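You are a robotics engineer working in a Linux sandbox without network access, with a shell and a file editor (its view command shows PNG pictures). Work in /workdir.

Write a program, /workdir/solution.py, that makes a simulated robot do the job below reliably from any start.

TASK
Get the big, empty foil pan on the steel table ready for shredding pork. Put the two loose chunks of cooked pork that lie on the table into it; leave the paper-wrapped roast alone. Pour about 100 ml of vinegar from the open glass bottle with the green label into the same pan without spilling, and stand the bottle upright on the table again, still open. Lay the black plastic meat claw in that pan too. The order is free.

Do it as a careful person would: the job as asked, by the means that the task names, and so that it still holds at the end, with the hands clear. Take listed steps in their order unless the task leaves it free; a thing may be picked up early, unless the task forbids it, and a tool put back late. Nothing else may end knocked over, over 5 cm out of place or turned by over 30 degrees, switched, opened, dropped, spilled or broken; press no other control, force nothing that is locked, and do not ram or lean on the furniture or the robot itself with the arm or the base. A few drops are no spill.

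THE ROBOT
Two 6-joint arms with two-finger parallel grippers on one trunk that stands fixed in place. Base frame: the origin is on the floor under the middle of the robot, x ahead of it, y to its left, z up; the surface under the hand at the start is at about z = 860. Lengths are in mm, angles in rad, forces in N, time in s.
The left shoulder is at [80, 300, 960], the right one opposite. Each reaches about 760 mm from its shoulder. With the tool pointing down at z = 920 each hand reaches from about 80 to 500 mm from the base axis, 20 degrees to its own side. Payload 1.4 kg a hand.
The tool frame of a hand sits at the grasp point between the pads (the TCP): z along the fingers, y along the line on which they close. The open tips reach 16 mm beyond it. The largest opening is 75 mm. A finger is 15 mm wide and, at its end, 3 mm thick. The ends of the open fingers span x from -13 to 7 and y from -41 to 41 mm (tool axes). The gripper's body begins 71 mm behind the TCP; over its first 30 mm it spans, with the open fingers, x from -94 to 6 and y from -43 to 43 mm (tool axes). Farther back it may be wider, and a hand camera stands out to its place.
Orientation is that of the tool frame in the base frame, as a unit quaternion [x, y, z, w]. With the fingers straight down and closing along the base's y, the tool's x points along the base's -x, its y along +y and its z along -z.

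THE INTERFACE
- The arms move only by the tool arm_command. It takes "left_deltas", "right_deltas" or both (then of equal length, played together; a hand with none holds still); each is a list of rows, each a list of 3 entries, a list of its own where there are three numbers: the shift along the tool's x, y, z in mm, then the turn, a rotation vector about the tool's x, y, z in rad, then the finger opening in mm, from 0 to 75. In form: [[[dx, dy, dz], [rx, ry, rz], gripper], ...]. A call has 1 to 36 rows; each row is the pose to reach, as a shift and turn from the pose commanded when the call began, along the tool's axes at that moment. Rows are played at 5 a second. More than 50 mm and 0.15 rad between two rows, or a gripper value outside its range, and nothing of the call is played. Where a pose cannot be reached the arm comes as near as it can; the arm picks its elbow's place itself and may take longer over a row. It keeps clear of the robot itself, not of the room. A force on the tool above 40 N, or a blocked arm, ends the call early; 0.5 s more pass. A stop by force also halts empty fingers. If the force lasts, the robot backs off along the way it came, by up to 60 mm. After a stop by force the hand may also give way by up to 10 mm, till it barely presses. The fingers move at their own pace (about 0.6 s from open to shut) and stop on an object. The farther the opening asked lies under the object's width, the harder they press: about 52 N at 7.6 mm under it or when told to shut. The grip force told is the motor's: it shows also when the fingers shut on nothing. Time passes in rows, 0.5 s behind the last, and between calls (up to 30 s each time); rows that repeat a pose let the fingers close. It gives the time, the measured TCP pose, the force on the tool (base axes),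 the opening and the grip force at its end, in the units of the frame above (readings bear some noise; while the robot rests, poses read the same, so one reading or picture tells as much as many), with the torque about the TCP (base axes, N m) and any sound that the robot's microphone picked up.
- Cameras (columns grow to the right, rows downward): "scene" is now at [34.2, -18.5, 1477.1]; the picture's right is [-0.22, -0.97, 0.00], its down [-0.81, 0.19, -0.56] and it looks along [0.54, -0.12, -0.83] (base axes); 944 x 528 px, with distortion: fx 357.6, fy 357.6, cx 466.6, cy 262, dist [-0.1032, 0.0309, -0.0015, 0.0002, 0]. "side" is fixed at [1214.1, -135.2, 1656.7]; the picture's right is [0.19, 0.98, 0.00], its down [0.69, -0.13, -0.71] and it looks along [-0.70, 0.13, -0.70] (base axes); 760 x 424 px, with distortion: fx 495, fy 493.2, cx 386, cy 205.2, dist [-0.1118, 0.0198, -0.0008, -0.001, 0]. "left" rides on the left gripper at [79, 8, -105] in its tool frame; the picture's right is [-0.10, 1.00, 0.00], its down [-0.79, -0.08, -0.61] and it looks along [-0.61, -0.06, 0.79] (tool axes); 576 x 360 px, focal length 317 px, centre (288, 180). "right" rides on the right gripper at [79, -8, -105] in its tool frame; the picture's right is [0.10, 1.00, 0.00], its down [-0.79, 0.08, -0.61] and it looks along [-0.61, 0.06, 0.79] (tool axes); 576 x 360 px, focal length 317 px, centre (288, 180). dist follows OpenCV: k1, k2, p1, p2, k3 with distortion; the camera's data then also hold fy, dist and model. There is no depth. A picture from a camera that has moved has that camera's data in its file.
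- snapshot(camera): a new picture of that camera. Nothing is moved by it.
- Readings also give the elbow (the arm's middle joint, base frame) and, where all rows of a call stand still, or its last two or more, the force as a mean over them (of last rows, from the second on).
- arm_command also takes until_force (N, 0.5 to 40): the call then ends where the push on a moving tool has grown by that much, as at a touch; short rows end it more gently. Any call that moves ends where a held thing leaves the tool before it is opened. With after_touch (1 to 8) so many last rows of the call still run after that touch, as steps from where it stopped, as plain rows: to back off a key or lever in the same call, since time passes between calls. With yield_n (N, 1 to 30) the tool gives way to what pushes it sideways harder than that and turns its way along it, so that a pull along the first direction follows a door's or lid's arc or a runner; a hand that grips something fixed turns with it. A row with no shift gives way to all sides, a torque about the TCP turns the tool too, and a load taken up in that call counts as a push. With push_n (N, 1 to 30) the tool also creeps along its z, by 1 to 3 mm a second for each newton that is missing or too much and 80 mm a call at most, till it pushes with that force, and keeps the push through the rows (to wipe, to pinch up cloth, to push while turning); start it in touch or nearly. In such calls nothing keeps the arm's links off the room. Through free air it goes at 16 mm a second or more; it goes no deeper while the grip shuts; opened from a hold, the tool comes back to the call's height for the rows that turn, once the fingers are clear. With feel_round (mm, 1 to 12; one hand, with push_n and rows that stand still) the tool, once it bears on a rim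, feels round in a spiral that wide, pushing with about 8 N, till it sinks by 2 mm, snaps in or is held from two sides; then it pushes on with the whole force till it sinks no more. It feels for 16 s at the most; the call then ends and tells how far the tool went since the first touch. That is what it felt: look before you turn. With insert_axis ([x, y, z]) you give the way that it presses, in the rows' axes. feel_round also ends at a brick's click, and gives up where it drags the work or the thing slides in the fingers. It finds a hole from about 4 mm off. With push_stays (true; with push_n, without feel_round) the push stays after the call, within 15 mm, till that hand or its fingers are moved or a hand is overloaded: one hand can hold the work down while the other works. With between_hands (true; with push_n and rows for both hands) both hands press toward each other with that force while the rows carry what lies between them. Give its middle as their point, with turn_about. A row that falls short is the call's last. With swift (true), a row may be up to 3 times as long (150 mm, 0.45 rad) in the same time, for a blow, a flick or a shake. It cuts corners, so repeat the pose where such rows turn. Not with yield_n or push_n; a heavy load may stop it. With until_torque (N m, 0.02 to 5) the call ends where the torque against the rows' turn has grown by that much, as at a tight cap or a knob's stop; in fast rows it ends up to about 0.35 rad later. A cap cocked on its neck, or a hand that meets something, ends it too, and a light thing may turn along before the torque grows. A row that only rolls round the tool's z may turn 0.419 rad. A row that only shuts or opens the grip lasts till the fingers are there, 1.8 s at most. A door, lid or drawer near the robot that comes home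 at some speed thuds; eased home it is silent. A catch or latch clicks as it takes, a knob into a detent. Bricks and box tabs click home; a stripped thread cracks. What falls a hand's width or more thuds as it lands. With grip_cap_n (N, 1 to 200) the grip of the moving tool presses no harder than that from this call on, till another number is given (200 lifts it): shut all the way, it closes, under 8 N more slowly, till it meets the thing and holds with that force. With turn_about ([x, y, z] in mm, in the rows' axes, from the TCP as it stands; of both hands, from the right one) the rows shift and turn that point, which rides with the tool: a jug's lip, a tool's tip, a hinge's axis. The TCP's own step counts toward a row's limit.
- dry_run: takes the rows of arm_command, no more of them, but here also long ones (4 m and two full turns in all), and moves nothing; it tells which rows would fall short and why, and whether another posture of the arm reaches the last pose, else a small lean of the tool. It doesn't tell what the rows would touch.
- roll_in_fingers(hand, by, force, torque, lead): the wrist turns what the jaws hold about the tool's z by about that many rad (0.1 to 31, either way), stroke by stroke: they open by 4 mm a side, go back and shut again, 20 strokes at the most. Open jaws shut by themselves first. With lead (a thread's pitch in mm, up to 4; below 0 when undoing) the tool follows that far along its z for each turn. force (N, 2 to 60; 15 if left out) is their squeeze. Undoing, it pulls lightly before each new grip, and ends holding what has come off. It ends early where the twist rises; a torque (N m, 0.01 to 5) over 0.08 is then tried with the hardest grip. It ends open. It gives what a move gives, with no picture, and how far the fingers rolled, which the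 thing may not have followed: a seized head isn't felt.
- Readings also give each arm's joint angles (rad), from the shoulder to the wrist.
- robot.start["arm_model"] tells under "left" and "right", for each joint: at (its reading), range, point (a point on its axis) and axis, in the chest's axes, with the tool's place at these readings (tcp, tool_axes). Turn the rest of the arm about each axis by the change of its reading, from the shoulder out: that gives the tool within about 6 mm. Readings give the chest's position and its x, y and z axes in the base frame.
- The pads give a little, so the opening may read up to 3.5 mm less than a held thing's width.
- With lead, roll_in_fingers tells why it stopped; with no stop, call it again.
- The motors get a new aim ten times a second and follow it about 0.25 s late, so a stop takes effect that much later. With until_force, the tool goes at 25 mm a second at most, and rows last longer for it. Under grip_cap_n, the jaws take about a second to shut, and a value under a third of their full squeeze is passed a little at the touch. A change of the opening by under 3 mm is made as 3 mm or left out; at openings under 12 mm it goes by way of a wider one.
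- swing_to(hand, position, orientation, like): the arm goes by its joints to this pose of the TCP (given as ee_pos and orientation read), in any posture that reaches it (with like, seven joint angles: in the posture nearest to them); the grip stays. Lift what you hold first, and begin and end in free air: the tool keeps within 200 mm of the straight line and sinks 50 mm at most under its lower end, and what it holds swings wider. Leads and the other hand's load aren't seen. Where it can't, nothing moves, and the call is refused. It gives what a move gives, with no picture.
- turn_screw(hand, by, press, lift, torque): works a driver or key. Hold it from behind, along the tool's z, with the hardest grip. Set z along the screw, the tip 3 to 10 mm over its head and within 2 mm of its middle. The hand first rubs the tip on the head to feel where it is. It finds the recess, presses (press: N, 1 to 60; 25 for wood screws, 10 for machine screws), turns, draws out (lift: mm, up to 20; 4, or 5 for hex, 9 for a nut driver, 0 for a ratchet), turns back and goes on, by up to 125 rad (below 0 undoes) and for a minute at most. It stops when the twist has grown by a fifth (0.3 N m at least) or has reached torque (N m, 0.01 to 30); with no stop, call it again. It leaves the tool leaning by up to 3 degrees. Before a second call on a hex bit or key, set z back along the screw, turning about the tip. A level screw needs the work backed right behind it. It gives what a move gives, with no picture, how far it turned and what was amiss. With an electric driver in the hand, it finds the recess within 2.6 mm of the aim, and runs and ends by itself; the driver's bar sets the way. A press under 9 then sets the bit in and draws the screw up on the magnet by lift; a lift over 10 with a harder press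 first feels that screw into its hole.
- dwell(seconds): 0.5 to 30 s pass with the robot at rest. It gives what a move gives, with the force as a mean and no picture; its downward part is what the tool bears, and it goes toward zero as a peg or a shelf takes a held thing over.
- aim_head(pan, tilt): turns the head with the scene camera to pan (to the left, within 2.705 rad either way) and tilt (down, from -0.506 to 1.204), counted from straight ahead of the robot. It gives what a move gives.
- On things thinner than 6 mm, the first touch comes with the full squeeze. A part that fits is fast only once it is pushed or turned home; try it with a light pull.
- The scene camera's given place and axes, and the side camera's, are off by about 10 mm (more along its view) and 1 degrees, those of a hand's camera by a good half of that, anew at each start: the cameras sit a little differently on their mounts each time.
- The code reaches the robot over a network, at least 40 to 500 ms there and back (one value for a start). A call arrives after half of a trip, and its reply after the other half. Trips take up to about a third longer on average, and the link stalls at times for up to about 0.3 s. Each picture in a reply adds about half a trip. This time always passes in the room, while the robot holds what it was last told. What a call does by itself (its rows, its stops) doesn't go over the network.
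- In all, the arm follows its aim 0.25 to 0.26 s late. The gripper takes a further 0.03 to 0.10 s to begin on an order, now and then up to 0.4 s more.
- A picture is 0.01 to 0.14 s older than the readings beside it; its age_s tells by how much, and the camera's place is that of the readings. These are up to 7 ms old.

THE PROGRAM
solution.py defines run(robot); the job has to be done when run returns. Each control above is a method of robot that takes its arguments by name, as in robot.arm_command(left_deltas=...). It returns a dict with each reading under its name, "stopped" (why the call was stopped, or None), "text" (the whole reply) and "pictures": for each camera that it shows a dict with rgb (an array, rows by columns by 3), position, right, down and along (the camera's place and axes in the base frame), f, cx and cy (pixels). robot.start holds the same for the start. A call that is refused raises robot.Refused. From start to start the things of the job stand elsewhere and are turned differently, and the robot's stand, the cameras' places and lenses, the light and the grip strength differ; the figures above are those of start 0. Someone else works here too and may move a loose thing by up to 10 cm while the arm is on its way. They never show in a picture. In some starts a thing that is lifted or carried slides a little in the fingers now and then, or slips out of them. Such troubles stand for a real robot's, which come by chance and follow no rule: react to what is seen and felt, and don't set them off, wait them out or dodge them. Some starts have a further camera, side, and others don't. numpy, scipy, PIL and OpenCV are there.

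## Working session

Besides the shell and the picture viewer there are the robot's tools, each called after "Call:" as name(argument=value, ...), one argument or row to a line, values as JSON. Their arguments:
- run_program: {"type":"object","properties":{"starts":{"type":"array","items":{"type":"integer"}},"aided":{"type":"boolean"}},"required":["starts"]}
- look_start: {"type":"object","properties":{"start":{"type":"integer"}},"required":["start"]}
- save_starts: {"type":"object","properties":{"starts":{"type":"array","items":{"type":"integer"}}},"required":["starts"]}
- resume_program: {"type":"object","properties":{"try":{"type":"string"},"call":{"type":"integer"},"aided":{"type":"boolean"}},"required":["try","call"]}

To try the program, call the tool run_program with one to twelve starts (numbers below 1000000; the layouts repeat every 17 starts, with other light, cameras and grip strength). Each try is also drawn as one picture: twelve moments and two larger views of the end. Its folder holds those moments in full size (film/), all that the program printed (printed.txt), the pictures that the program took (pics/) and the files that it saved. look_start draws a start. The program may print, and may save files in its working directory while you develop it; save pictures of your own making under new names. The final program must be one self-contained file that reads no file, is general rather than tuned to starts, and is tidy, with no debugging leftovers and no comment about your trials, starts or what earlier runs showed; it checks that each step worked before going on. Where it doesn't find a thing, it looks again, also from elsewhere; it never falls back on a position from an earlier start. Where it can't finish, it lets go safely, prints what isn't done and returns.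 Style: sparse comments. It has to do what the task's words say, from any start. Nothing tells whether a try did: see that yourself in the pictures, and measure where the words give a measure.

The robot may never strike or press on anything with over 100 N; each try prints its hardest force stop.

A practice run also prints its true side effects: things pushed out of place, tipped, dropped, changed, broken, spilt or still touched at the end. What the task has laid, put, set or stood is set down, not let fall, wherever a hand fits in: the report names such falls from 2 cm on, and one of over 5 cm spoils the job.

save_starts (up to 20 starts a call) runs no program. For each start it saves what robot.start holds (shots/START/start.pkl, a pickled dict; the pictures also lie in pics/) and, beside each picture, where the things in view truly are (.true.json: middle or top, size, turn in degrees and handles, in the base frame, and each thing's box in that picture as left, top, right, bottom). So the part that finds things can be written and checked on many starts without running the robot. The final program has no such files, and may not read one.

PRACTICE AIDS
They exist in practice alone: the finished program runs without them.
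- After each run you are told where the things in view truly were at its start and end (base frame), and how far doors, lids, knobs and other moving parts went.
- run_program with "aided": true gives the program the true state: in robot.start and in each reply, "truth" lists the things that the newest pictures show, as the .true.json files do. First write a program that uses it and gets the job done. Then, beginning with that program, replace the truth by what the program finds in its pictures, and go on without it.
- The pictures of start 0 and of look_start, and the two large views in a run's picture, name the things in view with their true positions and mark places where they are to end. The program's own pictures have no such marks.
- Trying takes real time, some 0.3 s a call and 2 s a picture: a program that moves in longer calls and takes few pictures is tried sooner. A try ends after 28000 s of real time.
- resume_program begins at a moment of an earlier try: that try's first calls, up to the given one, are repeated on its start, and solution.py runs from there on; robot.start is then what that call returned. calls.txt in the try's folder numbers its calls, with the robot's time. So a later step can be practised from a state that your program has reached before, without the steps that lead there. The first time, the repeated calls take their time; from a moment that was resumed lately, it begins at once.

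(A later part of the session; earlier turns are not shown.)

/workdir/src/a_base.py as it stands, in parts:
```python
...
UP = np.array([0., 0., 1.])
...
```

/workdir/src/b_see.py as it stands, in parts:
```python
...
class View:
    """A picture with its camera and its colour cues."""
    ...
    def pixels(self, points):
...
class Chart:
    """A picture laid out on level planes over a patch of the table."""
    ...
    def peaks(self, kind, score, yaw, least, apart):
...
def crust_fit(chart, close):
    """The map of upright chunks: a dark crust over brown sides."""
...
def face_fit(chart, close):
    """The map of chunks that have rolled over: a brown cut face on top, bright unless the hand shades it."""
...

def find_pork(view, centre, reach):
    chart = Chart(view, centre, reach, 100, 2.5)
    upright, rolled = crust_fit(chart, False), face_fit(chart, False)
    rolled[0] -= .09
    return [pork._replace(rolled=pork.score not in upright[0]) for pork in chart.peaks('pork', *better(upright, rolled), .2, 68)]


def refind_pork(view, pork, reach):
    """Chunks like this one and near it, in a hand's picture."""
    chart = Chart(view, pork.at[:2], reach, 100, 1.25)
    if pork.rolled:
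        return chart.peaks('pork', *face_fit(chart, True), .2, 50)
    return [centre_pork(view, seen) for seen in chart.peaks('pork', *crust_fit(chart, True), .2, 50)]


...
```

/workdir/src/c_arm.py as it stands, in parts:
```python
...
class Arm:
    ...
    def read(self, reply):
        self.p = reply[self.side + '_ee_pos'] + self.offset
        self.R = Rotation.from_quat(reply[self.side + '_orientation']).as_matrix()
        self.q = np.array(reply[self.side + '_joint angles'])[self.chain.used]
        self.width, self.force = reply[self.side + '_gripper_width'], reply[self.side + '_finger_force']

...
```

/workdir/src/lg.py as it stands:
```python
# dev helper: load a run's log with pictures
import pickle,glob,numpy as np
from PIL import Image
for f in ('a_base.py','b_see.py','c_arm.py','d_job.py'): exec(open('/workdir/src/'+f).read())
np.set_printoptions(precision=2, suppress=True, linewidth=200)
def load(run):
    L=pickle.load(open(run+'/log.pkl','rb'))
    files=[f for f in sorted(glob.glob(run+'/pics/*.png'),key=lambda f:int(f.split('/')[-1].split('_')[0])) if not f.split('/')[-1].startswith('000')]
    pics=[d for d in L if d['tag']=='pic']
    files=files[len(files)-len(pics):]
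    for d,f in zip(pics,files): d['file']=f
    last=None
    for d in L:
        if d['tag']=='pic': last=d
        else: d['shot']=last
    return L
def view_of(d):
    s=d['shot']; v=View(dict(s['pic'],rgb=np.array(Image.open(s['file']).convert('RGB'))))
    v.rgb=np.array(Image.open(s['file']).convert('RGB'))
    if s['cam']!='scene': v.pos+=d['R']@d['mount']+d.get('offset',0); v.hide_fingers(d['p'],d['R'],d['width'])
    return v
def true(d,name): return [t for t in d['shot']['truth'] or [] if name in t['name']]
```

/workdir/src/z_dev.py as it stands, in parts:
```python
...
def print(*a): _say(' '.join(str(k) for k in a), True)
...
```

```bash
cd /workdir/src && cat c_arm.py
```

```text
# ---------------------------------------------------------------- moving

STIFFNESS = np.array([80., 80, 80, 10, 10, 10])  # N m / rad, from the shoulder out
CAUTION = np.array([1., 1, 7.5, 1, 1, 1])  # A nearly straight elbow makes the tool lurch.
TRIM = np.array([20., 20, 20, .1, .1, .1])


class Setback(Exception):
    """A step did not go as planned."""


class Chain:
    """The kinematics of one arm in the base frame."""

    def __init__(self, start, side):
        model = start['arm_model'][side]
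        self.used = [i for i, axis in enumerate(model['axis']) if np.linalg.norm(axis) > .5]
        origin, chest = np.array(start['chest position']), np.array(start['chest axes']).T
        self.rest = np.array(model['at'])[self.used]
        self.range = np.array(model['range'])[self.used]
        self.points = np.array(model['point'])[self.used] @ chest.T + origin
        self.axes = np.array([unit(model['axis'][i]) for i in self.used]) @ chest.T
        self.range[2, 0] = self.rest[2] - np.arccos(np.dot(*unit(np.diff(self.points[1:4], axis=0)))) + .1
        self.tcp = chest @ model['tcp'] + origin
        self.tool = Rotation.from_matrix(chest @ np.array(model['tool_axes']).T).as_matrix()

    def pose(self, q):
        """The TCP, its axes and its Jacobian, for each row of joint angles."""
        R, t, points, axes = np.tile(np.eye(3), (len(q), 1, 1)), np.zeros((len(q), 3)), [], []
        for axis, point, angle in zip(self.axes, self.points, (q - self.rest).T):
            points.append(R @ point + t)
            axes.append(R @ axis)
            R = R @ rot(np.outer(angle, axis))
            t = points[-1] - R @ point
        p = R @ self.tcp + t
        return p, R @ self.tool, np.dstack([np.cross(axes, p - points), axes]).transpose(1, 2, 0)

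    def solve(self, p, R, margin=0.):
        """Joint angles for rows of poses, and which of the poses they reach. Out of reach, the place comes first."""
        q, scale = np.tile(self.rest, (len(p), 1)), np.array([100, 100, 100, 1, 1, 1.])
        low, high = (self.range + margin * np.outer(CAUTION, [1, -1])).T
        for _ in range(25):
            at, axes, J = self.pose(q)
            error, J = np.c_[p - at, rotvec(R @ axes.mT)] / scale, J / scale[:, None]
            if np.abs(error).max() < 1e-4:
                break
            for _ in range(2):
                step = np.linalg.solve(J.mT @ J + 1e-3 * np.eye(6), J.mT @ error[..., None])[..., 0]
                J = J * ~((q <= low) & (step < 0) | (q >= high) & (step > 0))[:, None]
            q = np.clip(q + step / np.maximum(1, 2 * np.abs(step).max(1, keepdims=True)), low, high)
        return q, np.abs(error).max(1) < 2e-3


class Arm:
    """Moves a soft arm: the sag under a load is fed forward, and what is left over is trimmed out."""

    def __init__(self, robot, side):
        self.robot, self.side, self.sign = robot, side, 1 if side == 'left' else -1
        self.chain, self.offset = Chain(robot.start, side), np.zeros(3)
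        self.read(robot.start)
        self.goal = self.sent = self.p, self.R
        self.trim, self.mount = np.zeros(6), np.zeros(3)
        self.load, self.opening = 0., 75.

    def read(self, reply):
        self.p = reply[self.side + '_ee_pos'] + self.offset
        self.R = Rotation.from_quat(reply[self.side + '_orientation']).as_matrix()
        self.q = np.array(reply[self.side + '_joint angles'])[self.chain.used]
        self.width, self.force = reply[self.side + '_gripper_width'], reply[self.side + '_finger_force']

    def correct(self, offset):
        """From now on, take the arm to be this far from where it reads."""
        shift = offset - self.offset
        self.offset, self.p = offset, self.p + shift
        self.chain.points, self.chain.tcp = self.chain.points + shift, self.chain.tcp + shift
        self.goal, self.sent = [(p + shift, R) for p, R in (self.goal, self.sent)]

    def heading(self, p):
        return bearing(p - self.chain.points[0])

    def reaches(self, p, R):
        return self.chain.solve(p, R, .04)[1]

    def outward(self, p, degrees):
        """Turns that lean the fingers away from the shoulder."""
        return rot(-np.radians(degrees)[:, None] * spin(self.heading(p))[..., 1])

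    def leaning(self, p, R):
        """The pose with the least further lean outward that the arm reaches."""
        axes = self.outward(p, np.arange(0, 44, 4)) @ R
        return p, axes[self.reaches(np.tile(p, (len(axes), 1)), axes).argmax()]

    def softness(self):
        """The sag of the TCP in mm per kg."""
        return 9.81e-3 * np.sum(self.chain.pose(self.q[None])[2][0, 2] ** 2 / STIFFNESS)

    def aim(self, p, R, load):
        """What to command, within the joints' ranges, so that the loaded tool comes to these poses."""
        q = self.chain.solve(p + self.trim[:3], rot(self.trim[3:]) @ R, .02)[0]
        q += 9.81e-3 * load[:, None] * self.chain.pose(q)[2][:, 2] / STIFFNESS
        return list(zip(*self.chain.pose(np.clip(q, *(self.chain.range + [.02, -.02]).T))[:2]))

    def way(self, p, R, change, pace):
        """Poses on the straight way to p, R, easing out and in, and their shares of that way."""
        def shares(angle):
            n = int(max(np.linalg.norm(p - p0) / 30, angle / .1, change / .25) / pace) + 1
            return (1 - np.cos(np.pi * np.arange(1, n + 1)[:, None] / n)) / 2

        p0, R0 = self.goal
        turn = rotvec(R0.T @ R)
        k = shares(np.linalg.norm(turn))
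        axes = R0 @ rot(k * turn)
        if not self.chain.solve(p0 + k * (p - p0), axes)[1].all():
            # The shortest turn passes a joint's stop: turn as the joints would.
            first, last = self.chain.solve(np.array([p0, p]), np.array([R0, R]))[0]
            k = shares(np.abs(last - first).max())
            axes = self.chain.pose(first + k * (last - first))[1]
        return p0 + k * (p - p0), axes, k[:, 0]

    def send(self, poses, **options):
        rows, (p0, R0) = [], self.sent
        for p, R in poses:
            turn = rotvec(R0.T @ R)
            n = int(max(np.linalg.norm(p - p0) / 48, np.linalg.norm(turn) / .145)) + 1
            rows += [(p0 + (p - p0) * k / n, R0 @ rot(turn * k / n)) for k in range(1, n + 1)]
            p0, R0 = p, R
        for part in np.array_split(np.arange(len(rows)), (len(rows) + 35) // 36):
            p0, R0 = self.sent
            deltas = [[(R0.T @ (rows[i][0] - p0)).tolist(), rotvec(R0.T @ rows[i][1]).tolist(), self.opening]
                      for i in part]
            reply = self.robot.arm_command(**{self.side + '_deltas': deltas}, **options)
            self.read(reply)
            self.sent = rows[part[-1]]
            if reply['stopped'] or 'out of reach' in reply['text']:
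                self.goal = self.sent = self.p, self.R
                self.trim[:] = 0
                raise Setback(reply['stopped'] or 'out of reach')

    def route(self, *stops, pace=1., rest=0):
        """Go through stops of (position, axes) or (position, axes, load in kg), easing into each."""
        poses = []
        for p, R, *load in stops:
            load = load[0] if load else self.load
            points, axes, share = self.way(p, R, abs(load - self.load), pace)
            poses += self.aim(points, axes, self.load + share * (load - self.load))
            self.goal, self.load = (p, R), load
        self.send(poses + poses[-1:] * rest)

    def settle(self, tolerance=2., axes=(1, 1, 1), tries=3):
        for _ in range(tries):
            error = np.r_[(self.goal[0] - self.p) * axes, rotvec(self.goal[1] @ self.R.T)]
            if np.linalg.norm(error[:3]) < tolerance and np.linalg.norm(error[3:]) < tolerance / 100:
                return
            self.trim = np.clip(self.trim + error, -TRIM, TRIM)
            self.route(self.goal)

    def arrive(self, tolerance):
        self.settle(tolerance)
        if np.linalg.norm(self.goal[0] - self.p) > 10:
            raise Setback('the hand does not get where it should')

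    def fingers(self, opening, force=200.):
        self.opening = float(opening)
        self.send([self.sent] * 5, grip_cap_n=force)

    def holds(self, grip):
        """Judged once the fingers press; until then their opening tells nothing."""
        for _ in range(4):
            if self.opening == 0 and self.force < 3:
                self.read(self.robot.dwell(seconds=1))
        return self.opening == 0 and grip.least < self.width < grip.most

    def check(self, grip):
        if not self.holds(grip):
            raise Setback('the fingers hold nothing')

    def look(self):
        view = View(self.robot.snapshot(camera=self.side)['pictures'][self.side])
        view.pos += self.R @ self.mount + self.offset
        view.hide_fingers(self.p, self.R, self.width)
        return view

    def rise(self):
        p, R = self.goal
        self.route(self.leaning(np.r_[p[:2], max(p[2], TABLE + 150)], R))

    def park(self):
        """Go beside the trunk, out of the head's view."""
        self.trim[:], self.load = 0, 0.
        self.route((np.array([200., self.sign * 500, TABLE + 160]), tool(self.sign * 55, 15)))

    def withdraw(self):
        self.rise()
        self.park()

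    def let_go(self, grip):
        """Lower what is still held to the height it was taken at, and open."""
        p, R = self.goal
        if self.holds(grip) and p[2] > TABLE + grip.height:
            with suppress(Setback):
                self.route((np.r_[p[:2], TABLE + grip.height], R, 0), pace=.3)
        if self.opening == 0:
            self.fingers(grip.opening)

    def calibrate(self):
        first = View(self.robot.start['pictures'][self.side])
        view = self.look()
        self.mount = camera_shift(view, (view.grey + first.grey) / 2, self.p, self.R)
```

```bash
cd /workdir/src && sed -n 1,290p d_job.py
```

```text
# ---------------------------------------------------------------- planning

def local(thing, points):
    """Points in a thing's own frame: x, y and the height over the table."""
    return np.moveaxis((points - thing.at) @ spin(thing.yaw), -1, 0)


def distance(thing, points):
    """Roughly how far points are from a thing. Heights are surer, so they count double."""
    x, y, z = local(thing, points)
    if thing.kind in ('pan', 'inner wall'):
        outside = box(x, y, *PAN_HALF, 40) + PAN_SLOPE * ramp(z, PAN_HEIGHT, 0)
        aside, top = outside if thing.kind == 'pan' else -10 - outside, PAN_HEIGHT
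    elif thing.kind == 'pork':
        aside, top = box(x, y, PORK_HALF + 4, PORK_HALF), PORK_HEIGHT
    elif thing.kind == 'claw':
        aside, top = box(x - 50, y, 63, 62, 15), 28
    else:
        aside, top = np.hypot(x, y) - BOTTLE_RADIUS, BOTTLE_HEIGHT
    return np.maximum(aside, 2 * (z - top))


def same(thing, other):
    return thing.kind == other.kind and np.linalg.norm(thing.at - other.at) < 65


def clearance(things, points):
    return np.min([distance(thing, points).min(-1) for thing in things] + [np.full(len(points), np.inf)], 0)


def depth_in(pan, points):
    """How far points lie inside the pan's floor, seen from above."""
    return -box(*local(pan, points)[:2], *PAN_HALF - PAN_SLOPE)


def inside(pan, point):
    return depth_in(pan, point) > -25


def hand_points(opening):
    """Points on the fingers, the body and the camera (tool frame)."""
    finger = np.r_[path([[3, 3, 16], [2, 7, -2], [4, 13, -25], [8, 22, -50]], 8),
                   path([[-11, 3, 16], [-38, 6, -25], [-55, 16, -50]], 6)] + [0, opening / 2, 0]
    half = np.r_[finger, path([[6, 43, -71], [-94, 43, -71], [-94, 0, -71]], 7), [[94, 22, -92]]]
    return np.r_[half, half * [1, -1, 1]]


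def outline(thing):
    """Points round a thing's foot, from its grasp point."""
    back, front, half = (-32, 32, 30) if thing.kind == 'pork' else (-13, 113, 62)
    corners = [[back, half, 0], [front, half, 0], [front, -half, 0], [back, -half, 0], [back, half, 0]]
    return path(corners, 25) @ spin(thing.yaw).T


Grasp = namedtuple('Grasp', 'merit arm thing p R')
Release = namedtuple('Release', 'cost p R laid points')
Grip = namedtuple('Grip', 'height look opening force least most')
GRIPS = {'pork': Grip(33., 50., 75., 12., 35., 70.), 'claw': Grip(19., 45., 44., 20., 12., 30.)}
CARRY = 135.


def overlook(thing, R):
    """Where the TCP has to be for a first look at a thing."""
    sight = UP * 1.5 - R[:, 2] + .5 * R[:, 0]
    return thing.at + GRIPS[thing.kind].height * UP + 110 * sight / sight[2]


def floor_spots(pan, x, y):
    return pan.at + np.c_[x, y, 0 * x] @ spin(pan.yaw).T


def plan_grasp(arm, thing, pan, others, variant):
    """The best way to take a thing from above, leaning more for a far pan. Variants above 0 differ from it."""
    grip, pork = GRIPS[thing.kind], thing.kind == 'pork'
    side, lean, cant = combinations((0, 90, 180, 270) if pork else (90, 270), (12, 18, 25, 32), (0, -12, 12, -22, 22))
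    z = np.c_[np.tan(np.radians(lean)), np.tan(np.radians(cant)), -np.ones(len(side))] @ spin(arm.heading(thing.at)).T
    y = spin(thing.yaw + side)[..., 1]
    y[:, 2] = np.sum(y * z, 1)
    y, z = unit(y), unit(z)
    p, R = np.tile(thing.at + grip.height * UP, (len(side), 1)), np.stack([np.cross(y, z), y, z], -1)
    hand = hand_points(grip.opening)
    room = clearance(others + [pan], p[:, None] + np.r_[hand, hand - [0, 0, 25]] @ R.mT)
    q, reached = arm.chain.solve(p - grip.look * z, R, .04)
    roll = np.abs(q[:, -1])
    wanted = 12 + 13 * ramp(np.linalg.norm(pan.at - arm.chain.points[0]), 620, 690)
    merit = np.minimum(room, 16) - .3 * np.abs(lean - wanted) - .4 * np.abs(cant) - 14 * pork * (side % 180 > 0)
    merit -= roll + 30 * ramp(roll, 1.7, 2.05) + variant * np.random.default_rng(variant).uniform(6, 14, len(side))
    merit[~(reached & arm.reaches(p, R))] = -np.inf
    return Grasp(merit.max(), arm, thing, p[0], R[merit.argmax()])


def squeeze(room):
    """The cost of passing something with so little room."""
    return np.maximum(36 - room, 0) ** 2 / 30


def releases(grasp, pan, others):
    """For each place in the pan, the best way within reach to set the thing down there."""
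    _, arm, thing, p, R = grasp
    x, y, swivel, lean = combinations(np.arange(-180, 121, 12.), np.arange(-84, 85, 12.), range(-90, 91, 22), (0, 7, 14, 21))
    spots = floor_spots(pan, x, y)
    swivel = swivel + arm.heading(spots) - arm.heading(p)
    turns = arm.outward(spots, lean) @ spin(swivel)
    foot = (outline(thing) - (p[2] - TABLE) * UP) @ turns.mT
    targets = spots - foot[..., 2].min(1)[:, None] * UP
    foot += targets[:, None]
    both = np.hstack([foot, targets[:, None] + hand_points(GRIPS[thing.kind].opening) @ (turns @ R).mT])
    cost = squeeze(np.minimum(depth_in(pan, foot).min(1) + 5, clearance([pan._replace(kind='inner wall')], both))) + squeeze(5 + clearance(others, both))
    cost += .6 * (foot[..., 2].mean(1) - TABLE) + .02 * np.abs(swivel) + .02 * np.linalg.norm(spots - arm.chain.points[0], axis=1)
    order = np.argsort(cost)
    order = order[cost[order] < 90]
    order = order[arm.reaches(targets[order] + 25 * UP, turns[order] @ R)] if len(order) else order
    return [Release(cost[i], targets[i], turns[i] @ R, thing._replace(at=spots[i], yaw=thing.yaw + swivel[i]), both[i])
            for i in order[np.sort(np.unique(spots[order], axis=0, return_index=True)[1])][:150]]


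def plan_release(grasps, pan, others):
    """How to set down the first of these things so that the later ones find room too."""
    options = [releases(grasp, pan, others) for grasp in grasps[:3]]
    if not options[0]:
        raise Setback('no free place in the pan is within reach')
    options = [ways for ways in options if ways]
    index = np.ix_(*[range(len(ways)) for ways in options])
    total = sum(np.array([way.cost for way in ways])[i] for ways, i in zip(options, index))
    for later in range(len(options)):
        points = np.array([way.points for way in options[later]])
        for first in range(later):
            room = np.array([clearance([way.laid], points) for way in options[first]])
            total = total + squeeze(5 + room)[index[first], index[later]]
    note('place', total.min(), [o[i].laid for o, i in zip(options, np.unravel_index(total.argmin(), total.shape))])
    return options[0][np.unravel_index(total.argmin(), total.shape)[0]]


def plan_righting(arm, chunk, crust, places, pan, others):
    """For a chunk whose crust faces that bearing: the heading and lean to take it with, and the pose at one of the
    places from which it sinks onto its base."""
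    def merit(p, R):
        points = p[:, None] + hand_points(75) @ R.mT
        wall = pan._replace(kind='inner wall') if inside(pan, p[0]) else pan
        room = np.minimum(clearance(others + [wall], points), 2 * (points[..., 2].min(1) - TABLE))
        q, reached = arm.chain.solve(p, R, .08)
        return np.where(reached & (room > 8), np.minimum(room, 30) - 8 * ramp(np.abs(q[:, -1]), 1.5, 2), -np.inf)

    sense, lean, turn, heading, place = combinations(
        (1, -1), range(-36, 37, 6), (60, 68, 76), range(-180, 180, 20), range(len(places)))
    facing, height = crust + 90 + 90 * sense, GRIPS['pork'].height
    p, R = np.array(places)[place] + (height + 5) * UP, tool(heading, lean - sense * turn)
    total = merit(np.tile(chunk.at + height * UP, (len(p), 1)), tool(facing, lean)) + merit(p, R)
    total += .6 * turn - .2 * np.abs(lean - 12) - .03 * np.abs(wrap(heading - facing))
    total += np.minimum(clearance(others + [pan], p[:, None]), 45) - .2 * np.linalg.norm(p - chunk.at, axis=1)
    i = total.argmax()
    note('righting', total[i], sense[i], facing[i], lean[i], turn[i], heading[i], p[i])
    if np.isinf(total[i]):
        raise Setback('there is no room to turn the chunk upright')
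    return facing[i], lean[i], p[i], R[i]


def excess(sip):
    """The ml that must stand over the bottle's lip for a sip of so many ml to run out."""
    return sip / 2 + np.sqrt(sip ** 2 / 4 + 44 * sip)


def plan_pour(arm, R, pan, others):
    """Where over the pan to hold the bottle, and the tool's axes with the bottle upright."""
    x, y, heading = combinations(np.arange(-180, 181, 20.), np.arange(-80, 81, 20.), -arm.sign * np.arange(30, 121, 10))
    spots = floor_spots(pan, x, y)
    p = spots - 135 * spin(heading + arm.sign * 90)[..., 0]
    axes = spin(heading - bearing(R[:, 2])) @ R
    askew = np.abs(heading - arm.heading(p - 165 * axes[..., 2]))
    merit = np.minimum(np.minimum(depth_in(pan, spots), depth_in(pan, p) + 50), 75) - np.abs(askew - 57)
    merit += .5 * np.minimum(clearance(others, spots[:, None]), 45)
    merit[~(arm.reaches(p + 280 * UP, axes) & arm.reaches(p + 175 * UP, axes @ spin(-arm.sign * 105)))] = -np.inf
    if merit.max() < 20:
        raise Setback('the pan is out of reach for pouring')
    note('pour at', merit.max(), spots[merit.argmax()], p[merit.argmax()], heading[merit.argmax()])
    return p[merit.argmax()], axes[merit.argmax()]


# ---------------------------------------------------------------- the job

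WANTED = {'pan': 1, 'pork': 2, 'claw': 1, 'bottle': 1}
DOSE, ML_PER_MM, ML_PER_DEGREE = 100., 3., 28.
BOTTLE = Grip(103., 62., 75., 200., 55., 71.)
BOTTLE_LEAN, BOTTLE_MASS = 75., .63


class Job:
    def __init__(self, robot):
        self.robot = robot
        self.arms = [Arm(robot, side) for side in ('left', 'right')]
        self.things, self.laid, self.missed = [], [], []
        self.homes = []  # The chunks as they lay at first.
        self.full = self.poured = self.roll = 0.
        self.depth = self.label = self.seat = 0.  # The bottle's place in the fingers; seat is the label's first.

    def attempt(self, step, *args, tries=1):
        for _ in range(tries):
            try:
                step(*args)
                return True
            except (Setback, self.robot.Refused) as why:
                print('Setback:', why)
        return False

    def all(self, kind):
        return [thing for thing in self.things if thing.kind == kind]

    def one(self, kind):
        if not self.all(kind):
            raise Setback(f'the {kind} is nowhere to be seen')
        return self.all(kind)[0]

    def obstacles(self, thing):
        """The other things but for the pan, with those that were laid into it and don't show."""
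        hidden = [laid for laid in self.laid if not any(same(laid, seen) for seen in self.things)]
        return [other for other in self.things + hidden if other is not thing and other.kind != 'pan']

    def misses(self, thing):
        return sum(same(thing, missed) for missed in self.missed)

    def arm_for(self, thing):
        return min(self.arms, key=lambda arm: np.linalg.norm(thing.at - arm.chain.points[0]))

    def in_pan(self, thing):
        return inside(self.one('pan'), thing.at)

    def head_view(self, pan=0., tilt=.85):
        self.robot.aim_head(pan=pan, tilt=tilt)
        return View(self.robot.snapshot(camera='scene')['pictures']['scene'])

    def views(self):
        """Viewpoints in turn, each with the part of the table that it shows well."""
        for pan, tilt in ((0, .85), (-.4, .95), (.4, .95)):
            yield self.head_view(pan, tilt), (570, 0), (250, 600)
        for arm in self.arms[::-1]:
            arm.route(arm.leaning(np.array([290., arm.sign * 270, TABLE + 290]), tool(-arm.sign * 15, 0)))
            view = arm.look()
            arm.park()
            yield view, (520, arm.sign * 200), (200, 300)

    def credible(self, found):
        """The sure finds, best first. Less proof is needed where the hand has left such a thing."""
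        def proof(thing):
            return thing.score + .12 * any(same(thing, laid) for laid in self.laid)
        return sorted((thing for thing in found if proof(thing) > .3),
                      key=lambda thing: .15 * self.misses(thing) - proof(thing))

    def survey(self, kinds=tuple(WANTED)):
        """Find these kinds of things anew, from further viewpoints while something is missing."""
        finders = {'pan': find_pan, 'pork': find_pork, 'claw': find_claw, 'bottle': find_bottle}
        found = {kind: [] if kind in kinds else self.all(kind) for kind in WANTED}
        for view, centre, reach in self.views():
            for kind in kinds:
                if len(found[kind]) < WANTED[kind]:
                    seen = self.credible(finders[kind](view, centre, reach))[:WANTED[kind] + (kind == 'pork')]
                    found[kind] = max(found[kind], seen, key=len)
            self.things = sum(found.values(), [])
            note('survey', self.things)
            if all(len(found[kind]) >= WANTED[kind] for kind in kinds):
                break

    def locate_pan(self):
        old = self.one('pan')
        found = find_pan(self.head_view(), old.at[:2], 130, old.yaw + np.arange(-24, 25, 3))
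        note('pan', found)
        return found[0] if found and np.linalg.norm(found[0].at - old.at) > 20 else old

    def spot(self, arm, view, thing, reach):
        """Find a thing again in the hand's picture."""
        if thing.kind == 'pork':
            found = refind_pork(view, thing, reach + 25)
        else:
            error = height_error(view, thing, reach)
            view.pos += error * UP
            arm.correct(.6 * (arm.offset + error * UP))  # The rest of that error comes from the camera's tilt.
            found = find_claw(view, thing.at[:2], reach + 15, 1.25, thing.yaw + np.arange(-16, 17, 2))
        note('spot', thing, found, arm=arm)
        seen = min(found, key=lambda f: np.linalg.norm(f.at - thing.at), default=None)
        if not seen or np.linalg.norm(seen.at - thing.at) > reach:
            raise Setback(f'the {thing.kind} is not where it was')
        return thing._replace(at=seen.at, yaw=thing.yaw + wrap(seen.yaw - thing.yaw, 90 if thing.kind == 'pork' else 360))

    def pick(self, arm, thing, R, lean=0.):
        """Close in on a thing by sight and grasp it, with so much further lean."""
        grip = GRIPS[thing.kind]
        arm.opening = grip.opening
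        for far, reach in ((True, 55), (False, 22), (False, 9)):
            p = overlook(thing, R) if far else thing.at + grip.height * UP + grip.look * R[:, 2] / R[2, 2]
            arm.route(arm.leaning(p, R))
```

```bash
cd /workdir/src && sed -n 290,560p d_job.py; cat z_dev.py t44.py t45.py
```

```text
            arm.route(arm.leaning(p, R))
            arm.arrive(4 if far else 2)
            seen = self.spot(arm, arm.look(), thing, reach)
            R, thing = spin(np.clip(seen.yaw - thing.yaw, -12, 12)) @ R, seen
        p, R = thing.at + grip.height * UP, R @ rot([0, -np.radians(lean), 0])
        arm.route((p + 18 * R[:, 2] / R[2, 2], R), pace=.6)
        arm.arrive(2)
        arm.route((p, R), pace=.4)
        arm.settle(2.5, tries=1)
        note('down', arm=arm)
        arm.fingers(0, grip.force)
        note('shut', arm=arm, look=True)
        arm.check(grip)
        return thing

    def set_down(self, arm, p, R, grip):
        arm.route(arm.leaning(p + CARRY * UP, R), pace=.7)
        note('over', self.one('pan'), arm=arm, head=True)
        arm.check(grip)
        arm.route((p + 25 * UP, R), pace=.6)
        arm.settle(3, axes=(1, 1, .5), tries=2)
        arm.route((p + UP, R, .05), pace=.3)
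        note('placed', arm=arm, look=True)
        arm.check(grip)
        arm.fingers(min(75, arm.width + 18), grip.force)
        note('open', arm=arm, look=True)
        arm.route((*arm.leaning(p + 50 * R[:, 2] / R[2, 2], R), 0), pace=.5)

    def put_in_pan(self, grasps):
        _, arm, thing, _, R = grasps[0]
        grip = GRIPS[thing.kind]
        others = self.obstacles(thing)
        plan_release(grasps[:1], self.one('pan'), others)
        note('pick', thing)
        thing = self.pick(arm, thing, R)
        held = grasps[0]._replace(thing=thing, p=arm.p, R=arm.goal[1])
        try:
            arm.route((*arm.leaning(held.p + CARRY * UP, held.R), .15), pace=.3)
            note('lifted', arm=arm, look=True)
            arm.check(grip)
            _, p, R, laid, _ = plan_release([held] + grasps[1:], self.locate_pan(), others)
            note('release', 0, 0, 0, p)
            self.set_down(arm, p, R, grip)
        except Setback:
            if arm.holds(grip):
                arm.rise()
                self.set_down(arm, held.p, held.R, grip)
            raise
        self.laid.append(laid)

    def find_crust(self, arm, chunk):
        """Look at a rolled chunk from side to side. If no side is black, go by one that can't be seen."""
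        arm.opening, unseen = 75., []
        for side in sorted(range(0, 360, 90), key=lambda side: -abs(wrap(chunk.yaw + side - arm.heading(chunk.at)))):
            R = tool(chunk.yaw + side + 180, 8)
            p, R = arm.leaning(overlook(chunk, R), R)
            if not arm.reaches(p[None], R[None])[0]:
                unseen.append(side)
                continue
            arm.route((p, R))
            arm.arrive(4)
            view = arm.look()
            chunk = self.spot(arm, view, chunk, 55)
            if shows_crust(view, chunk, side):
                return chunk, chunk.yaw + side
        return chunk, chunk.yaw + (unseen + [0])[0]

    def set_upright(self, arm, chunk):
        grip, others = GRIPS['pork'], self.obstacles(chunk)
        note('pick', chunk)
        seen, crust = self.find_crust(arm, chunk)
        places = [home.at for home in self.homes]
        shift = seen.at - chunk.at  # The head's error, which all that it has seen shares.
        places = [at + shift for at in places + [chunk.at] * (not self.in_pan(chunk))]
        pan, *others = [other._replace(at=other.at + shift) for other in [self.one('pan')] + others]
        facing, lean, p, R = plan_righting(arm, seen, crust, places, pan, others)
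        self.pick(arm, seen, tool(facing, 8), lean - 8)
        self.laid = [laid for laid in self.laid if not same(chunk, laid)]
        arm.route((*arm.leaning(arm.p + CARRY * UP, arm.goal[1]), .15), pace=.3)
        note('lifted', arm=arm, look=True)
        arm.check(grip)
        self.set_down(arm, p, R, grip)

    def grasps(self):
        """Ways to take what is still outside the pan. The claw goes first if it can, since it needs the most room."""
        plans = [plan_grasp(self.arm_for(thing), thing, self.one('pan'), self.obstacles(thing), self.misses(thing) // 2)
                 for thing in self.all('claw') + self.all('pork') if not self.in_pan(thing)]
        note('plans', [(round(plan.merit, 1), plan.thing.kind) for plan in plans])
        return sorted((plan for plan in plans if np.isfinite(plan.merit)),
                      key=lambda plan: 5 * self.misses(plan.thing) - plan.merit - 15 * (plan.thing.kind == 'claw'))

    def fill_pan(self):
        self.homes, turns = self.all('pork'), 0
        for _ in range(15):
            rolled = [chunk for chunk in self.all('pork') if chunk.rolled and self.misses(chunk) < 2]
            if rolled and self.homes and turns < 3:
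                arm, thing = self.arm_for(self.homes[0]), rolled[0]
                done = self.attempt(self.set_upright, arm, thing)
                turns += done
            elif grasps := self.grasps():
                arm, thing = grasps[0].arm, grasps[0].thing
                done = self.attempt(self.put_in_pan, grasps)
            else:
                return
            if not done:
                self.missed.append(thing)
            self.attempt(arm.let_go, GRIPS[thing.kind], tries=2)
            self.attempt(arm.withdraw, tries=3)
            self.survey()

    def take_bottle(self, arm, bottle):
        """Grasp the bottle from the outer side, which keeps its lever on the soft wrist short."""
        heading = arm.heading(bottle.at) - arm.sign * (50, 50, 40, 58)[self.misses(bottle) % 4]
        ahead = spin(heading)[:, 0]
        foot, twist = bottle.at, np.eye(3)
        arm.opening = 75.
        arm.route((foot + 180 * UP - 190 * ahead, tool(heading, 45)))
        for back, rise, lean, reach in ((160, 50, 60, 40), (110, 15, 70, 20), (70, 0, BOTTLE_LEAN, 0),
                                        (48, 0, BOTTLE_LEAN, 0), (26, 0, BOTTLE_LEAN, 0)):
            arm.route((foot + twist @ ((BOTTLE.height + rise) * UP - back * ahead), twist @ tool(heading, lean)),
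                      pace=1 if rise else .5)
            arm.arrive(3 if rise else 1.5)
            seen, axis, fit = fit_bottle(arm.look(), foot, reach)
            note('bottle', seen, axis, fit, arm=arm)
            if fit < .5 or np.linalg.norm((seen - foot)[:2]) > reach + 25:
                raise Setback('the bottle is not where it was')
            foot, twist = seen, rot(ahead * (np.cross(UP, axis) @ ahead))
        p, R = foot + twist @ (BOTTLE.height * UP - 5 * ahead), twist @ tool(heading, BOTTLE_LEAN)
        arm.route((p, R), pace=.4)
        arm.settle(1.5, tries=1)
        arm.fingers(0, BOTTLE.force)
        note('bottle shut', arm=arm, look=True)
        arm.check(BOTTLE)

    def leave_bottle(self, arm):
        arm.fingers(75)
        note('let go', arm=arm, look=True)
        p, R = arm.goal
        back = unit(R[:, 2] * [1, 1, 0])
        arm.route((p - 70 * back, R, 0), pace=.4)
        arm.route((p - 150 * back + 70 * UP, tool(bearing(back), 50)))

    def level(self, arm):
        """The ml in the upright bottle, from the vinegar's height against the label, or nan."""
        self.depth, label, surface = gauge(arm.look(), arm.p, arm.R, self.depth, self.label)
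        if np.isfinite(label):
            self.label = label
        return ML_PER_MM * (surface - self.label + LABEL_TOP)

    def weight(self, arm):
        """The grams in the hand, from its sag. Coming to rest from above and from below cancels the friction."""
        (p, R), load, heights = arm.goal, arm.load, []
        for extra in (.5, -.5) * 4:
            arm.route((p, R, load + extra), (p, R, load), pace=.7, rest=2)
            heights.append(arm.p[2])
        return 1000 * (load + (p[2] - np.mean(heights)) / arm.softness())

    def check_seat(self, arm, steady=True):
        arm.check(BOTTLE)
        if not steady or self.depth < -18 or abs(self.label - self.seat) > 15:
            raise Setback('the bottle has slid in the fingers')

    def tip(self, arm, p, R, roll):
        arm.route((p + 180 * UP, R @ spin(-arm.sign * (roll - 8))))
        arm.route((p + 175 * UP, R @ spin(-arm.sign * roll)), pace=.3, rest=12)
        note('tilted', roll, arm=arm, look=True)

    def pour(self, arm, p, R):
        """Pour in sips, a little steeper each time, and measure with the bottle upright in between."""
        upright = p + 220 * UP, R
        arm.route(upright, pace=.5, rest=3)
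        amount = self.level(arm)
        if np.isnan(amount):
            measure, full, first = self.weight, self.weight(arm) + self.poured, 83.
        else:
            self.full = self.full or amount + self.poured
            measure, full, first = self.level, self.full, 89 - (amount - 300) / ML_PER_DEGREE
            self.poured = full - amount
        self.roll = self.roll - 1.5 if self.roll else first
        note('full', full, arm=arm)
        note('over', self.one('pan'), arm=arm, head=True)
        for _ in range(20):
            if self.poured > DOSE - 6:
                return
            self.check_seat(arm)
            self.attempt(self.tip, arm, p, R, self.roll)
            arm.route(upright, rest=3)
            arm.check(BOTTLE)
            sip = full - measure(arm) - self.poured
            if np.isnan(sip):
                raise Setback('the level of the vinegar is out of sight')
            self.poured += sip
            arm.load -= sip / 1000
            note('sip', self.roll, sip, self.poured, arm=arm)
            sip = max(sip, 0)
            self.roll += min(3, (excess(.8 * max(DOSE - self.poured, 0)) - excess(sip) + sip) / ML_PER_DEGREE)

    def lift_and_pour(self, arm, p, R):
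        self.depth, self.label = 0., LABEL_TOP - BOTTLE.height
        amount = self.level(arm)
        self.seat, arm.trim[:] = self.label, 0
        for height in (35, 135):
            arm.route((arm.goal[0], R, BOTTLE_MASS - self.poured / 1000), (p + height * UP, R), pace=.4)
            arm.check(BOTTLE)
            change = self.level(arm) - amount
            note('bottle lifted', change, arm=arm)
            self.check_seat(arm, np.isnan(amount) or abs(change) < 30)
        self.pour(arm, *plan_pour(arm, R, self.locate_pan(), self.all('pork') + self.all('claw')))

    def stand_bottle(self, arm, p, R):
        """Bring the bottle back to where it was taken, and let it sink until the table bears it."""
        if np.linalg.norm((arm.p - p)[:2]) > 30:
            upright = spin(bearing(arm.R[:, 2]) - bearing(R[:, 2])) @ R
            arm.route((np.r_[arm.goal[0][:2], p[2] + 135], upright), (p + 135 * UP, R), pace=.5)
            if arm.holds(BOTTLE):
                self.level(arm)
                low = p + (self.seat - self.label) * UP
                arm.route((low + 25 * UP, R), pace=.5)
                arm.settle(3)
                note('above stand', arm=arm, look=True)
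                arm.route((low, R), pace=.2)
        for _ in range(10):
            height = arm.p[2]
            arm.route((np.r_[p[:2], height], R, 0), pace=.4)
            note('sink', arm=arm)
            if arm.p[2] > height - 6:
                break
        arm.settle(2, axes=(1, 1, 0))
        note('stood', arm=arm, look=True)

    def add_vinegar(self):
        for _ in range(6):
            bottle = self.one('bottle')
            arm = self.arm_for(bottle)
            if self.attempt(self.take_bottle, arm, bottle):
                p, R = arm.p, arm.R
                self.attempt(self.lift_and_pour, arm, p, R)
                self.attempt(self.stand_bottle, arm, p, R, tries=3)
            else:
                self.missed.append(bottle)
            self.attempt(self.leave_bottle, arm, tries=2)
            self.attempt(arm.withdraw, tries=3)
            self.survey(('pan', 'bottle'))
            if self.poured > DOSE - 15:
                return

    def prepare(self):
        for arm in self.arms:
            arm.withdraw()
            arm.calibrate()
        self.survey()

    def undone(self):
        laid = [thing.kind for thing in self.things if self.all('pan') and self.in_pan(thing)]
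        steps = {'both chunks of pork in the pan': laid.count('pork') == max(2, len(self.all('pork'))),
                 'the claw in the pan': 'claw' in laid,
                 f'100 ml of vinegar in the pan ({self.poured:.0f} ml poured)': abs(self.poured - DOSE) < 20,
                 'the bottle upright on the table': self.all('bottle')}
        return [step for step, done in steps.items() if not done]


def run(robot):
    job = Job(robot)
    job.attempt(job.prepare, tries=2)
    job.attempt(job.fill_pan)
    job.attempt(job.add_vinegar)
    print('Not done: ' + '; '.join(job.undone()) if job.undone() else f'Done, with {job.poured:.0f} ml of vinegar.')


import pickle as _pk
np.set_printoptions(precision=2, suppress=True, linewidth=200)
_LOG = []
_R = [None]
class _Spy:
    def __init__(s, r): s.r = r; s.start = r.start; s.Refused = r.Refused; s.last = r.start; s.n = 0; s.truth = r.start.get('truth')
    def __getattr__(s, k):
        def f(**a):
            out = getattr(s.r, k)(**a); s.n += 1
            if k == 'snapshot':
                s.truth = out.get('truth', s.truth)
                _LOG.append(dict(tag='pic', cam=a['camera'], n=s.n, truth=out.get('truth'), pic={q: v for q, v in out['pictures'][a['camera']].items() if q != 'rgb'}))
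            else:
                s.last = out
                odd = [l for l in out['text'].split('\n') if l and not l.startswith(('time', 'left', 'right', 'chest', 'head pan', 'stops so far', 'stopped in'))]
                if out['stopped'] or odd: _say('#%d TEXT %s %s' % (s.n, out['stopped'], odd), bool(odd))
            return out
        return f
_F = open('notes.txt', 'w')
_print = print
def _say(s, loud=False):
    _F.write(s + '\n'); _F.flush()
    if loud: _print(s[:300])
def print(*a): _say(' '.join(str(k) for k in a), True)
def _fmt(x):
    if isinstance(x, Thing): return '%s(%.0f,%.0f y%.0f s%.2f)' % (x.kind, x.at[0], x.at[1], x.yaw, x.score)
    if isinstance(x, (list, tuple)): return '[' + ' '.join(_fmt(k) for k in x) + ']'
    if isinstance(x, (float, np.floating)): return '%.3f' % x
    return str(x)
def note(tag, *a, arm=None, look=False, head=False):
    r = _R[0]
    if look and _PICS: r.snapshot(camera=arm.side)
    if head and _PICS: r.snapshot(camera='scene')
    s = '#%d t%.0f %s %s' % (r.n, r.last['time'], tag, ' '.join(_fmt(x) for x in a))
    d = dict(tag=tag, a=[tuple(x) if isinstance(x, Thing) else x for x in a if not isinstance(x, list)], n=r.n, last={k: v for k, v in r.last.items() if k not in ('pictures', 'arm_model')})
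    if arm:
        s += ' | p%s e%s r%s w%.1f f%.0f load%.3f' % (arm.p.round(1), (arm.p - arm.goal[0]).round(1), np.degrees(rotvec(arm.R @ arm.goal[1].T)).round(1), arm.width, r.last[arm.side + '_finger_force'], arm.load)
        d.update(p=arm.p, R=arm.R, q=arm.q, goal=arm.goal, sent=arm.sent, mount=arm.mount, offset=arm.offset, load=arm.load, soft=arm.softness(), side=arm.side, width=arm.width)
    _say(s); _LOG.append(d)
_run = run
def run(robot):
    _R[0] = _Spy(robot)
    try: _run(_R[0])
    finally: _pk.dump(_LOG, open('log.pkl', 'wb'))
exec(open('lg.py').read())
import os
out=[]
for r in sorted(glob.glob('../runs/0*')):
    if not os.path.exists(r+'/log.pkl') or r[8:11] in('009','010','011','013','014'): continue
    L=load(r); seen=set()
    ov={id(d['shot']) for d in L if d['tag'] in('over','pan')}
    for d in L:
        if d['tag']!='pic' or d['cam']!='scene' or not d['truth'] or id(d) in ov: continue
        T=[t for t in d['truth'] if 'piece' in t['name']]
        key=str([(np.round(np.array(t['centre'])/8),t['tilt']//20) for t in T])
        if key in seen or any(t['centre'][2]>920 for t in T): continue
        seen.add(key); out.append((r[8:]+' '+d['file'][-13:-10],d['file'],d['pic'],T))
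pickle.dump(out,open('heads.pkl','wb')); print(len(out))
exec(open('lg.py').read())
import sys
def note(*a,**k): pass
if len(sys.argv)>1: exec(open(sys.argv[1]).read())
from collections import defaultdict
G=defaultdict(list); F=[]; ims=[]
for name,f,pic,T in pickle.load(open('heads.pkl','rb')):
    rgb=np.array(Image.open(f).convert('RGB')); v=View(dict(pic,rgb=rgb))
    fs=find_pork(v,(570,0),(250,600)); used=set()
    for t in T:
        c=[f for f in fs if np.linalg.norm(f.at[:2]-t['centre'][:2])<52]
        f=max(c,key=lambda f:f.score,default=None); s=f.score if f else 0
        used.add(id(f)); inpan=t['centre'][2]>=889 and t['tilt']<30 or t['centre'][2]>=892 and t['size'][0]<60
        G[t['size'][0],'rolled' if t['tilt']>40 else 'up','pan' if inpan else 'table'].append((round(s,2),name,bool(f.rolled) if f else None))
        if s<.34 and not inpan and not(t['size'][0]>60 and t['tilt']>40):
            u=v.pixels(np.array(t['centre'])).astype(int); c=cv2.resize(rgb[u[1]-45:u[1]+45,u[0]-45:u[0]+45],None,fx=2,fy=2,interpolation=cv2.INTER_CUBIC)
            cv2.putText(c,'%s %.2f'%(name.replace('_start',' '),s),(2,12),0,.4,(255,0,0)); ims.append(c)
    F+=[(round(f.score,2),name,f.at[:2].round().tolist(),bool(f.rolled)) for f in fs if id(f) not in used]
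for k in sorted(G): A=sorted(G[k],key=lambda a:a[0]); print(k,len(A),np.percentile([a[0] for a in A],[0,5,25,50]),'flag',sum(a[2]==True for a in A),A[:4])
print('false',sorted(F)[::-1][:8])
if ims:
    while len(ims)%7: ims.append(ims[0]*0)
    Image.fromarray(np.vstack([np.hstack(ims[i:i+7]) for i in range(0,len(ims),7)])).save('/tmp/m.png')
```

```bash
cd /workdir/src && cp b_see.py ../dev/b_see_v8.py && cp d_job.py ../dev/d_job_v7.py && cp c_arm.py ../dev/c_arm_v6.py && python - <<'E'
s=open('b_see.py').read()
a=s.index('def find_pork'); b=s.index('def refind_pork')
s=s[:a]+'''def find_pork(view, centre, reach):
    """The lit side of an upright chunk passes for a cut face, so a clear crust beside it comes first."""
    def rank(pork):
        return pork.score + (not pork.rolled and pork.score > .27)

    chart = Chart(view, centre, reach, 100, 2.5)
    found = chart.peaks('pork', *crust_fit(chart, False), .2, 68)
    found += [pork._replace(score=pork.score - .04, rolled=True)
              for pork in chart.peaks('pork', *face_fit(chart, False), .3, 68)]
    return [pork for pork in found
            if not any(rank(other) > rank(pork) and np.linalg.norm(other.at - pork.at) < 68 for other in found)]


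'''+s[b:]
open('b_see.py','w').write(s)
E
cat lg.py; time python t45.py
```

```text
# dev helper: load a run's log with pictures
import pickle,glob,numpy as np
from PIL import Image
for f in ('a_base.py','b_see.py','c_arm.py','d_job.py'): exec(open('/workdir/src/'+f).read())
np.set_printoptions(precision=2, suppress=True, linewidth=200)
def load(run):
    L=pickle.load(open(run+'/log.pkl','rb'))
    files=[f for f in sorted(glob.glob(run+'/pics/*.png'),key=lambda f:int(f.split('/')[-1].split('_')[0])) if not f.split('/')[-1].startswith('000')]
    pics=[d for d in L if d['tag']=='pic']
    files=files[len(files)-len(pics):]
    for d,f in zip(pics,files): d['file']=f
    last=None
    for d in L:
        if d['tag']=='pic': last=d
        else: d['shot']=last
    return L
def view_of(d):
    s=d['shot']; v=View(dict(s['pic'],rgb=np.array(Image.open(s['file']).convert('RGB'))))
    v.rgb=np.array(Image.open(s['file']).convert('RGB'))
    if s['cam']!='scene': v.pos+=d['R']@d['mount']+d.get('offset',0); v.hide_fingers(d['p'],d['R'],d['width'])
    return v
def true(d,name): return [t for t in d['shot']['truth'] or [] if name in t['name']]
(55.0, 'rolled', 'pan') 3 [0.5 0.5 0.5 0.5] flag 3 [(0.5, '021_start39 092', True), (0.5, '021_start39 128', True), (0.6, '022_start12 197', True)]
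(55.0, 'rolled', 'table') 39 [0.32 0.34 0.4  0.46] flag 38 [(0.32, '023_start5 072', True), (0.32, '024_start5 223', True), (0.34, '024_start0 153', True), (0.36, '023_start0 092', False)]
(55.0, 'up', 'pan') 38 [0.33 0.36 0.43 0.46] flag 0 [(0.33, '021_start63 089', False), (0.33, '021_start63 123', False), (0.36, '020_start46 117', False), (0.4, '021_start202 123', False)]
(55.0, 'up', 'table') 79 [0.34 0.39 0.41 0.43] flag 0 [(0.34, '023_start12 185', False), (0.36, '024_start3 285', False), (0.37, '024_start3 232', False), (0.39, '020_start22 009', False)]
(65.0, 'rolled', 'table') 11 [0.34 0.34 0.37 0.38] flag 5 [(0.34, '017_start0 035', False), (0.35, '017_start0 058', False), (0.37, '017_start5 036', False), (0.37, '017_start5 059', False)]
(65.0, 'up', 'pan') 47 [0.26 0.29 0.34 0.37] flag 0 [(0.26, '020_start11 084', False), (0.26, '020_start11 117', False), (0.27, '021_start63 123', False), (0.32, '015_start13 128', False)]
(65.0, 'up', 'table') 101 [0.28 0.34 0.38 0.41] flag 2 [(0.28, '024_start0 094', False), (0.33, '015_start0 061', False), (0.33, '015_start0 087', False), (0.33, '017_start12 080', False)]
false [(0.28, '024_start0 041', [428.0, -228.0], False), (0.27, '023_start0 041', [435.0, -220.0], False)]
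real	0m50.431s
user	0m49.354s
sys	0m1.184s
```

```bash
cd /workdir/src && cat > t47.py <<'E'
exec(open('lg.py').read())
def note(*a,**k): pass
ims=[]
for name,f,pic,T in pickle.load(open('heads.pkl','rb')):
    if not any(t['tilt']>40 for t in T) and name[:3]<'021': continue
    rgb=np.array(Image.open(f).convert('RGB')); v=View(dict(pic,rgb=rgb))
    fs=find_pork(v,(570,0),(250,600))
    bad=False
    for t in T:
        c=[f for f in fs if np.linalg.norm(f.at[:2]-t['centre'][:2])<52]
        f=max(c,key=lambda f:f.score,default=None)
        if not f or f.rolled!=(t['tilt']>40) or f.score<.3: bad=True; tt=t
    if bad:
        print(name,[(t['size'][0],np.round(t['centre']).tolist(),round(t['tilt'])) for t in T],[(f.at[:2].round().tolist(),round(f.score,2),f.rolled) for f in fs])
        u=v.pixels(np.array(tt['centre'])).astype(int); c=cv2.resize(rgb[u[1]-50:u[1]+50,u[0]-50:u[0]+50],None,fx=2.2,fy=2.2,interpolation=cv2.INTER_CUBIC)
        for f in fs:
            w=(v.pixels(f.at+52*UP)-u+50)*2.2; cv2.circle(c,tuple(w.astype(int).tolist()),3,(255,0,0) if f.rolled else (0,255,0),-1)
        cv2.putText(c,name.replace('_start',' '),(2,12),0,.4,(255,0,0)); ims.append(c)
while len(ims)%5: ims.append(ims[0]*0)
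Image.fromarray(np.vstack([np.hstack(ims[i:i+5]) for i in range(0,len(ims),5)])).save('/tmp/m.png')
E
python t47.py
```

```text
017_start0 035 [(65.0, [439.0, -246.0, 893.0], 90), (55.0, [432.0, -380.0, 887.0], 0)] [([442.0, -348.0], 0.42, False), ([460.0, -220.0], 0.34, False)]
017_start0 058 [(65.0, [439.0, -246.0, 893.0], 90), (55.0, [438.0, -393.0, 888.0], 90)] [([460.0, -222.0], 0.35, False), ([450.0, -355.0], 0.41, True)]
017_start5 036 [(65.0, [425.0, -179.0, 893.0], 90), (55.0, [432.0, -280.0, 887.0], 0)] [([438.0, -268.0], 0.44, False), ([432.0, -165.0], 0.37, False)]
017_start5 059 [(65.0, [425.0, -179.0, 893.0], 90), (55.0, [435.0, -276.0, 888.0], 90)] [([432.0, -165.0], 0.37, False), ([438.0, -258.0], 0.49, True)]
017_start5 130 [(65.0, [524.0, -134.0, 871.0], 156), (55.0, [452.0, -274.0, 884.0], 174)] [([562.0, -110.0], 0.38, False), ([448.0, -255.0], 0.43, True)]
017_start5 151 [(65.0, [524.0, -134.0, 871.0], 156), (55.0, [447.0, -288.0, 888.0], 90)] [([562.0, -110.0], 0.38, False), ([442.0, -268.0], 0.49, True)]
021_start63 123 [(65.0, [445.0, -51.0, 889.0], 0), (55.0, [444.0, -160.0, 891.0], 0)] [([430.0, -162.0], 0.33, False), ([425.0, -50.0], 0.27, False)]
023_start0 041 [(65.0, [436.0, -260.0, 885.0], 0), (55.0, [442.0, -339.0, 888.0], 90)] [([435.0, -220.0], 0.27, False), ([452.0, -305.0], 0.46, True)]
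023_start0 092 [(65.0, [429.0, -264.0, 885.0], 0), (55.0, [441.0, -190.0, 888.0], 90)] [([420.0, -230.0], 0.36, False)]
024_start0 041 [(65.0, [436.0, -260.0, 885.0], 0), (55.0, [434.0, -333.0, 888.0], 90)] [([428.0, -228.0], 0.28, False), ([442.0, -298.0], 0.46, True)]
024_start0 094 [(65.0, [436.0, -260.0, 885.0], 0), (55.0, [446.0, -345.0, 887.0], 0)] [([455.0, -315.0], 0.42, False), ([428.0, -225.0], 0.28, False)]
```

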